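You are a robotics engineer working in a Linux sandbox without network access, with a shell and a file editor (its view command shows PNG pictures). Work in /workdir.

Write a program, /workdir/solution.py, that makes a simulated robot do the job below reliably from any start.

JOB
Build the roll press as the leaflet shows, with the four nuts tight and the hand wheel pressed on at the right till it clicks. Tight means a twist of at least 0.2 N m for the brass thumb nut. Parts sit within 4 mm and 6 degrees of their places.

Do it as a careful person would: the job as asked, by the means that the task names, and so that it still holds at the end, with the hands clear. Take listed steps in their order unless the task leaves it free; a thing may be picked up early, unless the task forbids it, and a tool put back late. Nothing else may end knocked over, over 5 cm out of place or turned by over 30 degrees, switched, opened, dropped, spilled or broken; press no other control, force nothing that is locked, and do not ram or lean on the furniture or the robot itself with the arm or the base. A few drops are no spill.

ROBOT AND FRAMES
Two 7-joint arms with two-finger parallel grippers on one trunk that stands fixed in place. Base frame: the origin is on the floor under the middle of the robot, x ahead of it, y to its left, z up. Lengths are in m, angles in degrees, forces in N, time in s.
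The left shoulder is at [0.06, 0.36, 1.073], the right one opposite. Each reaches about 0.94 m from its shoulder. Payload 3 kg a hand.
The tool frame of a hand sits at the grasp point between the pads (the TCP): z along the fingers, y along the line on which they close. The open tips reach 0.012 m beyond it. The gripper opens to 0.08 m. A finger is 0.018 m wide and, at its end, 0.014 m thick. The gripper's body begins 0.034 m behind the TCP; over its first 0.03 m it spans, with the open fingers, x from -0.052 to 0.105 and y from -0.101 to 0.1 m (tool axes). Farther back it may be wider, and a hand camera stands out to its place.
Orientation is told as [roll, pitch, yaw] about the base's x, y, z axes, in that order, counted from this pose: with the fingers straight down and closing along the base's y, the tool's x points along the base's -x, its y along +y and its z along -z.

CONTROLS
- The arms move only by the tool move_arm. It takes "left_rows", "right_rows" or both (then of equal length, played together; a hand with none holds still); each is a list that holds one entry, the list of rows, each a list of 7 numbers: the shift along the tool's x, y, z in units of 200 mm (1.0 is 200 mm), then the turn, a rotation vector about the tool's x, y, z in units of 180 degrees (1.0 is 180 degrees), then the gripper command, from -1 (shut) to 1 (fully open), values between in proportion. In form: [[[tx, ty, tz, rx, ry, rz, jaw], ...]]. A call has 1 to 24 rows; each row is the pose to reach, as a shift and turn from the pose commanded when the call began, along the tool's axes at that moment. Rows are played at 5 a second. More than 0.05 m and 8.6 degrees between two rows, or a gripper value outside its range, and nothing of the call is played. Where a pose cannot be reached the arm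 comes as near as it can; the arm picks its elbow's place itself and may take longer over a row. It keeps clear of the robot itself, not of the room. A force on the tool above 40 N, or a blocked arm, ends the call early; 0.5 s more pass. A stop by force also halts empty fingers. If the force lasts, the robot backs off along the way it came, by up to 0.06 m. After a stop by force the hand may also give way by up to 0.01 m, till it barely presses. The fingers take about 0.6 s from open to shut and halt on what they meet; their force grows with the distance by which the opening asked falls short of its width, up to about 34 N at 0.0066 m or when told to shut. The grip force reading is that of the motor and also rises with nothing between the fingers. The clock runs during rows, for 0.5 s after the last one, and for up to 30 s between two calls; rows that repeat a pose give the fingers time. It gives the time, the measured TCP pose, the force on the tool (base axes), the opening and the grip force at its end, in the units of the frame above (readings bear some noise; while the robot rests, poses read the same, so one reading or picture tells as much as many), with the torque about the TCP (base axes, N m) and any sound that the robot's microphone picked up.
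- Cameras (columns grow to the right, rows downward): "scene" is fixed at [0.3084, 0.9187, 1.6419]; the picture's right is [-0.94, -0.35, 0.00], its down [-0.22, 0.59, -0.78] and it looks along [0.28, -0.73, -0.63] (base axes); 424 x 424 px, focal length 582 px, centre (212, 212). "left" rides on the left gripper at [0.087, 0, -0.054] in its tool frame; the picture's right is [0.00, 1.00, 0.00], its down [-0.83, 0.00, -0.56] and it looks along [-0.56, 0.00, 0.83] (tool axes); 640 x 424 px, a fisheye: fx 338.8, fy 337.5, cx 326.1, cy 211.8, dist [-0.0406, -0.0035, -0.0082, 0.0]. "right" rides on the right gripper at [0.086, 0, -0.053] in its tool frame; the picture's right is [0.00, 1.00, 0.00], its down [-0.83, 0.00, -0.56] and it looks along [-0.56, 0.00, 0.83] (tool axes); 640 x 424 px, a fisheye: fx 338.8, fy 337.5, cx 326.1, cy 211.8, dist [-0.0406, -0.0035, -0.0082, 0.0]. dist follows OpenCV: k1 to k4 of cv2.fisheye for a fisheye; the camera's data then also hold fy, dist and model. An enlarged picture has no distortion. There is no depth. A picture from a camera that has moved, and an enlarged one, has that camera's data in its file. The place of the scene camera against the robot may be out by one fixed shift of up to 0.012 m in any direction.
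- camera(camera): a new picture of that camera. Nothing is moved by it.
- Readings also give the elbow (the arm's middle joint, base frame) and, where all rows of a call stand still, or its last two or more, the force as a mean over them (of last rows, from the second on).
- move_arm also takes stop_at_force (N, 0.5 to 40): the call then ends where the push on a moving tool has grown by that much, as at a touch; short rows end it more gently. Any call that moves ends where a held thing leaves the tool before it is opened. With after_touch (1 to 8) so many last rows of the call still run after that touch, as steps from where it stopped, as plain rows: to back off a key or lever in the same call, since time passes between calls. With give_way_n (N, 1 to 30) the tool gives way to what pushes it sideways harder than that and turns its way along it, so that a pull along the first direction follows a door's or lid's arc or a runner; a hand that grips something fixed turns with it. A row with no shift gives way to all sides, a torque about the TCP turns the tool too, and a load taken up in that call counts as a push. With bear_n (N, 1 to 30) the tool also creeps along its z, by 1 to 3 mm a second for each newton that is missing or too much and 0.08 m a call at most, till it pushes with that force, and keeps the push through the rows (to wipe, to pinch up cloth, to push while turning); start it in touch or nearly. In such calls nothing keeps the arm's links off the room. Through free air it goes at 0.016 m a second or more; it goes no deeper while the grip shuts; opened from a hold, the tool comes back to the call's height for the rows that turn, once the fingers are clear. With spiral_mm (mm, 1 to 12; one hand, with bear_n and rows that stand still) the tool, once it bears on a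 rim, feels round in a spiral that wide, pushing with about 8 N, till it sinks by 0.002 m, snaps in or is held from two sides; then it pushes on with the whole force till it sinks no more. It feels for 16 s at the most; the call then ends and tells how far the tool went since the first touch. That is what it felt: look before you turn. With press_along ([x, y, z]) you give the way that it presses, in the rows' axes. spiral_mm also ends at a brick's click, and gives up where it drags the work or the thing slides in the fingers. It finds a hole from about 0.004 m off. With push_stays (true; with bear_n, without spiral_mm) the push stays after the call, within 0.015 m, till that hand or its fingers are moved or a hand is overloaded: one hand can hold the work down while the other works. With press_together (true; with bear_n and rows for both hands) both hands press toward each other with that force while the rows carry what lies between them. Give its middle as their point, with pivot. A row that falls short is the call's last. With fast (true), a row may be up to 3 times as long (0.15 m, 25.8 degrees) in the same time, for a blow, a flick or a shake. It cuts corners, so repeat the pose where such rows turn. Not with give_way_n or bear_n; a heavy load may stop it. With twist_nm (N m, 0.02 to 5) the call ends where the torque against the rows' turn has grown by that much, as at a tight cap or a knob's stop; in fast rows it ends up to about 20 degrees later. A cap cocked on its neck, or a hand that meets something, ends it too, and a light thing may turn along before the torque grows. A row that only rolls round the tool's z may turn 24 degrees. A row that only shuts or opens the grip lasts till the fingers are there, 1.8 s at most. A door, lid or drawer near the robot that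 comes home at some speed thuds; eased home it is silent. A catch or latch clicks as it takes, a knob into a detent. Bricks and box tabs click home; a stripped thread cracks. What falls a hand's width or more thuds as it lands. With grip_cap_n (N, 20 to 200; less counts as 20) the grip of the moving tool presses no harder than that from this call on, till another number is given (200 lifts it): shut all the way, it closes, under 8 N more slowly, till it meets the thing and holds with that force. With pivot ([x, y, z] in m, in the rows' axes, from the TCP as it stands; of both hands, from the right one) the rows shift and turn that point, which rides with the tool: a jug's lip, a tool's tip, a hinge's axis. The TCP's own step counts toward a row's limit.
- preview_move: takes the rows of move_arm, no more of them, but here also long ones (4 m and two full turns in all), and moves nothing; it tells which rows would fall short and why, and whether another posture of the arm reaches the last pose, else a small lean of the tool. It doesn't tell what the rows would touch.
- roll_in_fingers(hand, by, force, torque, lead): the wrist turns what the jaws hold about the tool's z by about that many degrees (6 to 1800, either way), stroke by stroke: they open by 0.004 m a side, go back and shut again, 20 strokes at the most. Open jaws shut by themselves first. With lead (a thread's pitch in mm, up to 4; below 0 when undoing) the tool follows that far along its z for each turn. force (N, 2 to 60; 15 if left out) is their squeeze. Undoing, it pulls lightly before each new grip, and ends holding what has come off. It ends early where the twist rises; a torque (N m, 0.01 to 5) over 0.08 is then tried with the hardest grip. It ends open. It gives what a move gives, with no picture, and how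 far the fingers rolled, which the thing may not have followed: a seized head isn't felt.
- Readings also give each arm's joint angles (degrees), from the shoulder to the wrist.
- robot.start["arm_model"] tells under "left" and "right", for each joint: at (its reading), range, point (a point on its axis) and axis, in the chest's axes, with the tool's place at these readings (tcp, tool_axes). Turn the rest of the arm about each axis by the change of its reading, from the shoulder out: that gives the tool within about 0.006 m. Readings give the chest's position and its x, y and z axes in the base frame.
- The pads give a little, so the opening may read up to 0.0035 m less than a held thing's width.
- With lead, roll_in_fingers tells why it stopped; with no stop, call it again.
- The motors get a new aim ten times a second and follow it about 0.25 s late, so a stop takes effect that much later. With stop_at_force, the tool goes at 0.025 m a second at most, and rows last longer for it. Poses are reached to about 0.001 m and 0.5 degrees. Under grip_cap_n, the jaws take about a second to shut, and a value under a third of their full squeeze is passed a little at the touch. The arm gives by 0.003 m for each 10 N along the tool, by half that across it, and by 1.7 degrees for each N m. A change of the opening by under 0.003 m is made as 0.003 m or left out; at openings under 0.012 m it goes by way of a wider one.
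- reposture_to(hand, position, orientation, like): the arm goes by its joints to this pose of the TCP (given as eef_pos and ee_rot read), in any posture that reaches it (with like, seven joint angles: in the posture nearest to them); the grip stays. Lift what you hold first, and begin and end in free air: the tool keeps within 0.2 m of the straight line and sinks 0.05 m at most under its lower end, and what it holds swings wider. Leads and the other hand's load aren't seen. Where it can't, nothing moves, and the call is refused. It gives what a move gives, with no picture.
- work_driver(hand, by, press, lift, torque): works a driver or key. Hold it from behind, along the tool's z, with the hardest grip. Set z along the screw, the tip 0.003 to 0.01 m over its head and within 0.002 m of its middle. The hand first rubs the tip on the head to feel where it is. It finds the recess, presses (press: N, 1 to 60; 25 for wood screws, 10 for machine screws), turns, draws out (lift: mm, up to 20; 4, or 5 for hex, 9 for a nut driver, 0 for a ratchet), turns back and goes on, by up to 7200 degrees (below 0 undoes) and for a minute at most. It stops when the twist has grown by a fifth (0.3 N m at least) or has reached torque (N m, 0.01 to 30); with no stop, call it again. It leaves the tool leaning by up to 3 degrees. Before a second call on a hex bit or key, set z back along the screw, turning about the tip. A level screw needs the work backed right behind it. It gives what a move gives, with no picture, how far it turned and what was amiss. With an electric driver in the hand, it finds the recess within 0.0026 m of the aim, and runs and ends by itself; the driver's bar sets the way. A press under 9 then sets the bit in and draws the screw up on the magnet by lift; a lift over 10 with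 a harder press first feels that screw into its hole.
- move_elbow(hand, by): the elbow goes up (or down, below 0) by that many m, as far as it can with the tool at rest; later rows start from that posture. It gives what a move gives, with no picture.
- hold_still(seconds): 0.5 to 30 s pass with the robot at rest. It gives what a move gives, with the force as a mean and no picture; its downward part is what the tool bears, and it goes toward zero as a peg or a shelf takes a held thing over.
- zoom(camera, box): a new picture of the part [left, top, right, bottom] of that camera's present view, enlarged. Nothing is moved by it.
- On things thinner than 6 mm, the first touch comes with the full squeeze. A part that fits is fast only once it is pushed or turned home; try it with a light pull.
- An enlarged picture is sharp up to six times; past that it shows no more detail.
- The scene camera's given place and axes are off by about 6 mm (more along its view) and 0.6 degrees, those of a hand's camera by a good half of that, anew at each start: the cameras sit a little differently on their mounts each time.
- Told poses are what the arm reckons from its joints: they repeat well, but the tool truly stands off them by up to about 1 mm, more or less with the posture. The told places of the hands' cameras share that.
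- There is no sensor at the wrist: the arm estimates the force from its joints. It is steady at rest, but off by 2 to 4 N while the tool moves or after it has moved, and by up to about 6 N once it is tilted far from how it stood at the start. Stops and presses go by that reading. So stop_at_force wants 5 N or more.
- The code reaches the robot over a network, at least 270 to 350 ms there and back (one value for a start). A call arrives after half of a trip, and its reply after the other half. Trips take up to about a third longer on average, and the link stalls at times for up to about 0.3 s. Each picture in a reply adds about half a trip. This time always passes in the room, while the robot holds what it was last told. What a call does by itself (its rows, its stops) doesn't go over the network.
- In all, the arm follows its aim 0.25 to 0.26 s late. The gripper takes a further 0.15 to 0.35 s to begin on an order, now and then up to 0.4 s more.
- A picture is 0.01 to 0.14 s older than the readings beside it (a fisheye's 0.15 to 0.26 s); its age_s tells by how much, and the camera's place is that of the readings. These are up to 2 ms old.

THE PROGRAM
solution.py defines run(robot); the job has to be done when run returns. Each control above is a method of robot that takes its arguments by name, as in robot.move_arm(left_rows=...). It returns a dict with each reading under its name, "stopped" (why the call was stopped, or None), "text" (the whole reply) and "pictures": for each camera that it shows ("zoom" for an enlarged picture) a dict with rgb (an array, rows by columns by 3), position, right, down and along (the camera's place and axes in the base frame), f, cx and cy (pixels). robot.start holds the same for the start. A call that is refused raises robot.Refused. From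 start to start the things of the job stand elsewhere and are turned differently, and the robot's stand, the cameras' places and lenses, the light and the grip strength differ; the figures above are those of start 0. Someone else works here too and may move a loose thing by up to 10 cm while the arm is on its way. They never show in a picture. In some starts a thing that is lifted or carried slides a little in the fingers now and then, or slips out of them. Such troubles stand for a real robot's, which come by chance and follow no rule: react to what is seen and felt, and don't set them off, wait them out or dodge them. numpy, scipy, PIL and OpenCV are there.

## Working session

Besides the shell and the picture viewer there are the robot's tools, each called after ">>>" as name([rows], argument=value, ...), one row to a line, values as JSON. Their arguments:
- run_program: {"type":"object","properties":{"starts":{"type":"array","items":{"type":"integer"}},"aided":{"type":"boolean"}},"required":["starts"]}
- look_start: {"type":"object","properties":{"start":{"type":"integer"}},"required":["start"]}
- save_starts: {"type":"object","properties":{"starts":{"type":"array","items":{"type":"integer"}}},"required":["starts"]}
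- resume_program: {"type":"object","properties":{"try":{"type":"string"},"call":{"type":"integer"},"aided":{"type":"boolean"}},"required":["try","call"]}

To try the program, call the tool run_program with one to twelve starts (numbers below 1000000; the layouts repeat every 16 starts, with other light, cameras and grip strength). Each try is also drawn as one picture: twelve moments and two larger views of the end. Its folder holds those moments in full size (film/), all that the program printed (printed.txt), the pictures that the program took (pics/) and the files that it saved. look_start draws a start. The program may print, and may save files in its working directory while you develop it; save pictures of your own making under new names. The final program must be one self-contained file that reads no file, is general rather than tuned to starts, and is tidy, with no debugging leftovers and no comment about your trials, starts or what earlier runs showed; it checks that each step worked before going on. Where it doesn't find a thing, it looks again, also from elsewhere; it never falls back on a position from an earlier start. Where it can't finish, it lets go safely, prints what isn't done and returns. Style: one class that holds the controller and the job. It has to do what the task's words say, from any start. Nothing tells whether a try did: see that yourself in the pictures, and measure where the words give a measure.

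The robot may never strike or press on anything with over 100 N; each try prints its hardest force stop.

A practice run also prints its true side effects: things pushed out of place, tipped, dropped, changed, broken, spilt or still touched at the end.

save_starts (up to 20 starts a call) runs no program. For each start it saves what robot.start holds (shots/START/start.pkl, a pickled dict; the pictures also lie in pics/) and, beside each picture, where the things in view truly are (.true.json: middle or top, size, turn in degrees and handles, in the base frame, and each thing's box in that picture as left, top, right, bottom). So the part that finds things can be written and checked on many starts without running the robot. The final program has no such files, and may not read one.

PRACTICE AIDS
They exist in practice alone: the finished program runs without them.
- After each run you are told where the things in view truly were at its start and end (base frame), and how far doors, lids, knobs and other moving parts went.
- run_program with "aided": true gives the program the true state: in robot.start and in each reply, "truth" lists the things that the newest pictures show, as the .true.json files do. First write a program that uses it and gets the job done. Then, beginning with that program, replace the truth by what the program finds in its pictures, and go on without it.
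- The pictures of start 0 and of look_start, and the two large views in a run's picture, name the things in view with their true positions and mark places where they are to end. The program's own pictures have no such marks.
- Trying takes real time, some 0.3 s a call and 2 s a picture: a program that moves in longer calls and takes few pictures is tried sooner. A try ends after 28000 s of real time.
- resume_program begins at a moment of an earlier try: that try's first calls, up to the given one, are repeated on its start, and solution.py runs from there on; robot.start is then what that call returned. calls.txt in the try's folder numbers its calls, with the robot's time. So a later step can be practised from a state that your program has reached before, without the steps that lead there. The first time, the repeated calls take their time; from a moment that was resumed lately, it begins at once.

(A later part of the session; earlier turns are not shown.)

View /tmp/o4.png

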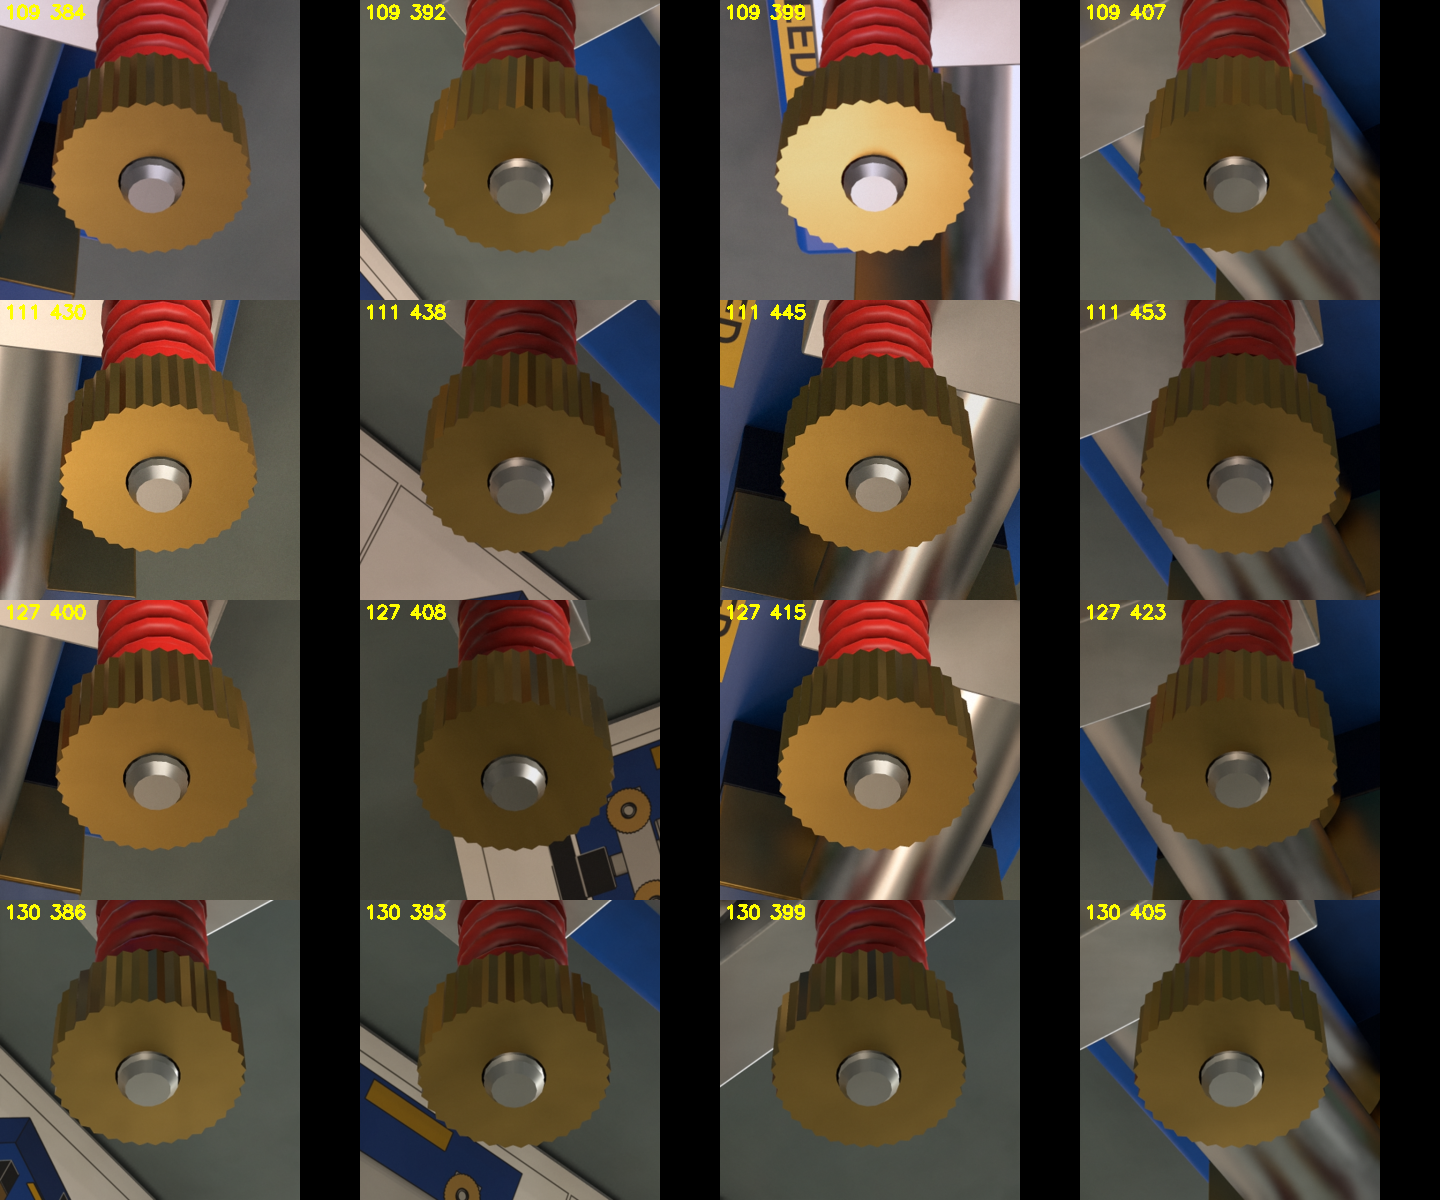

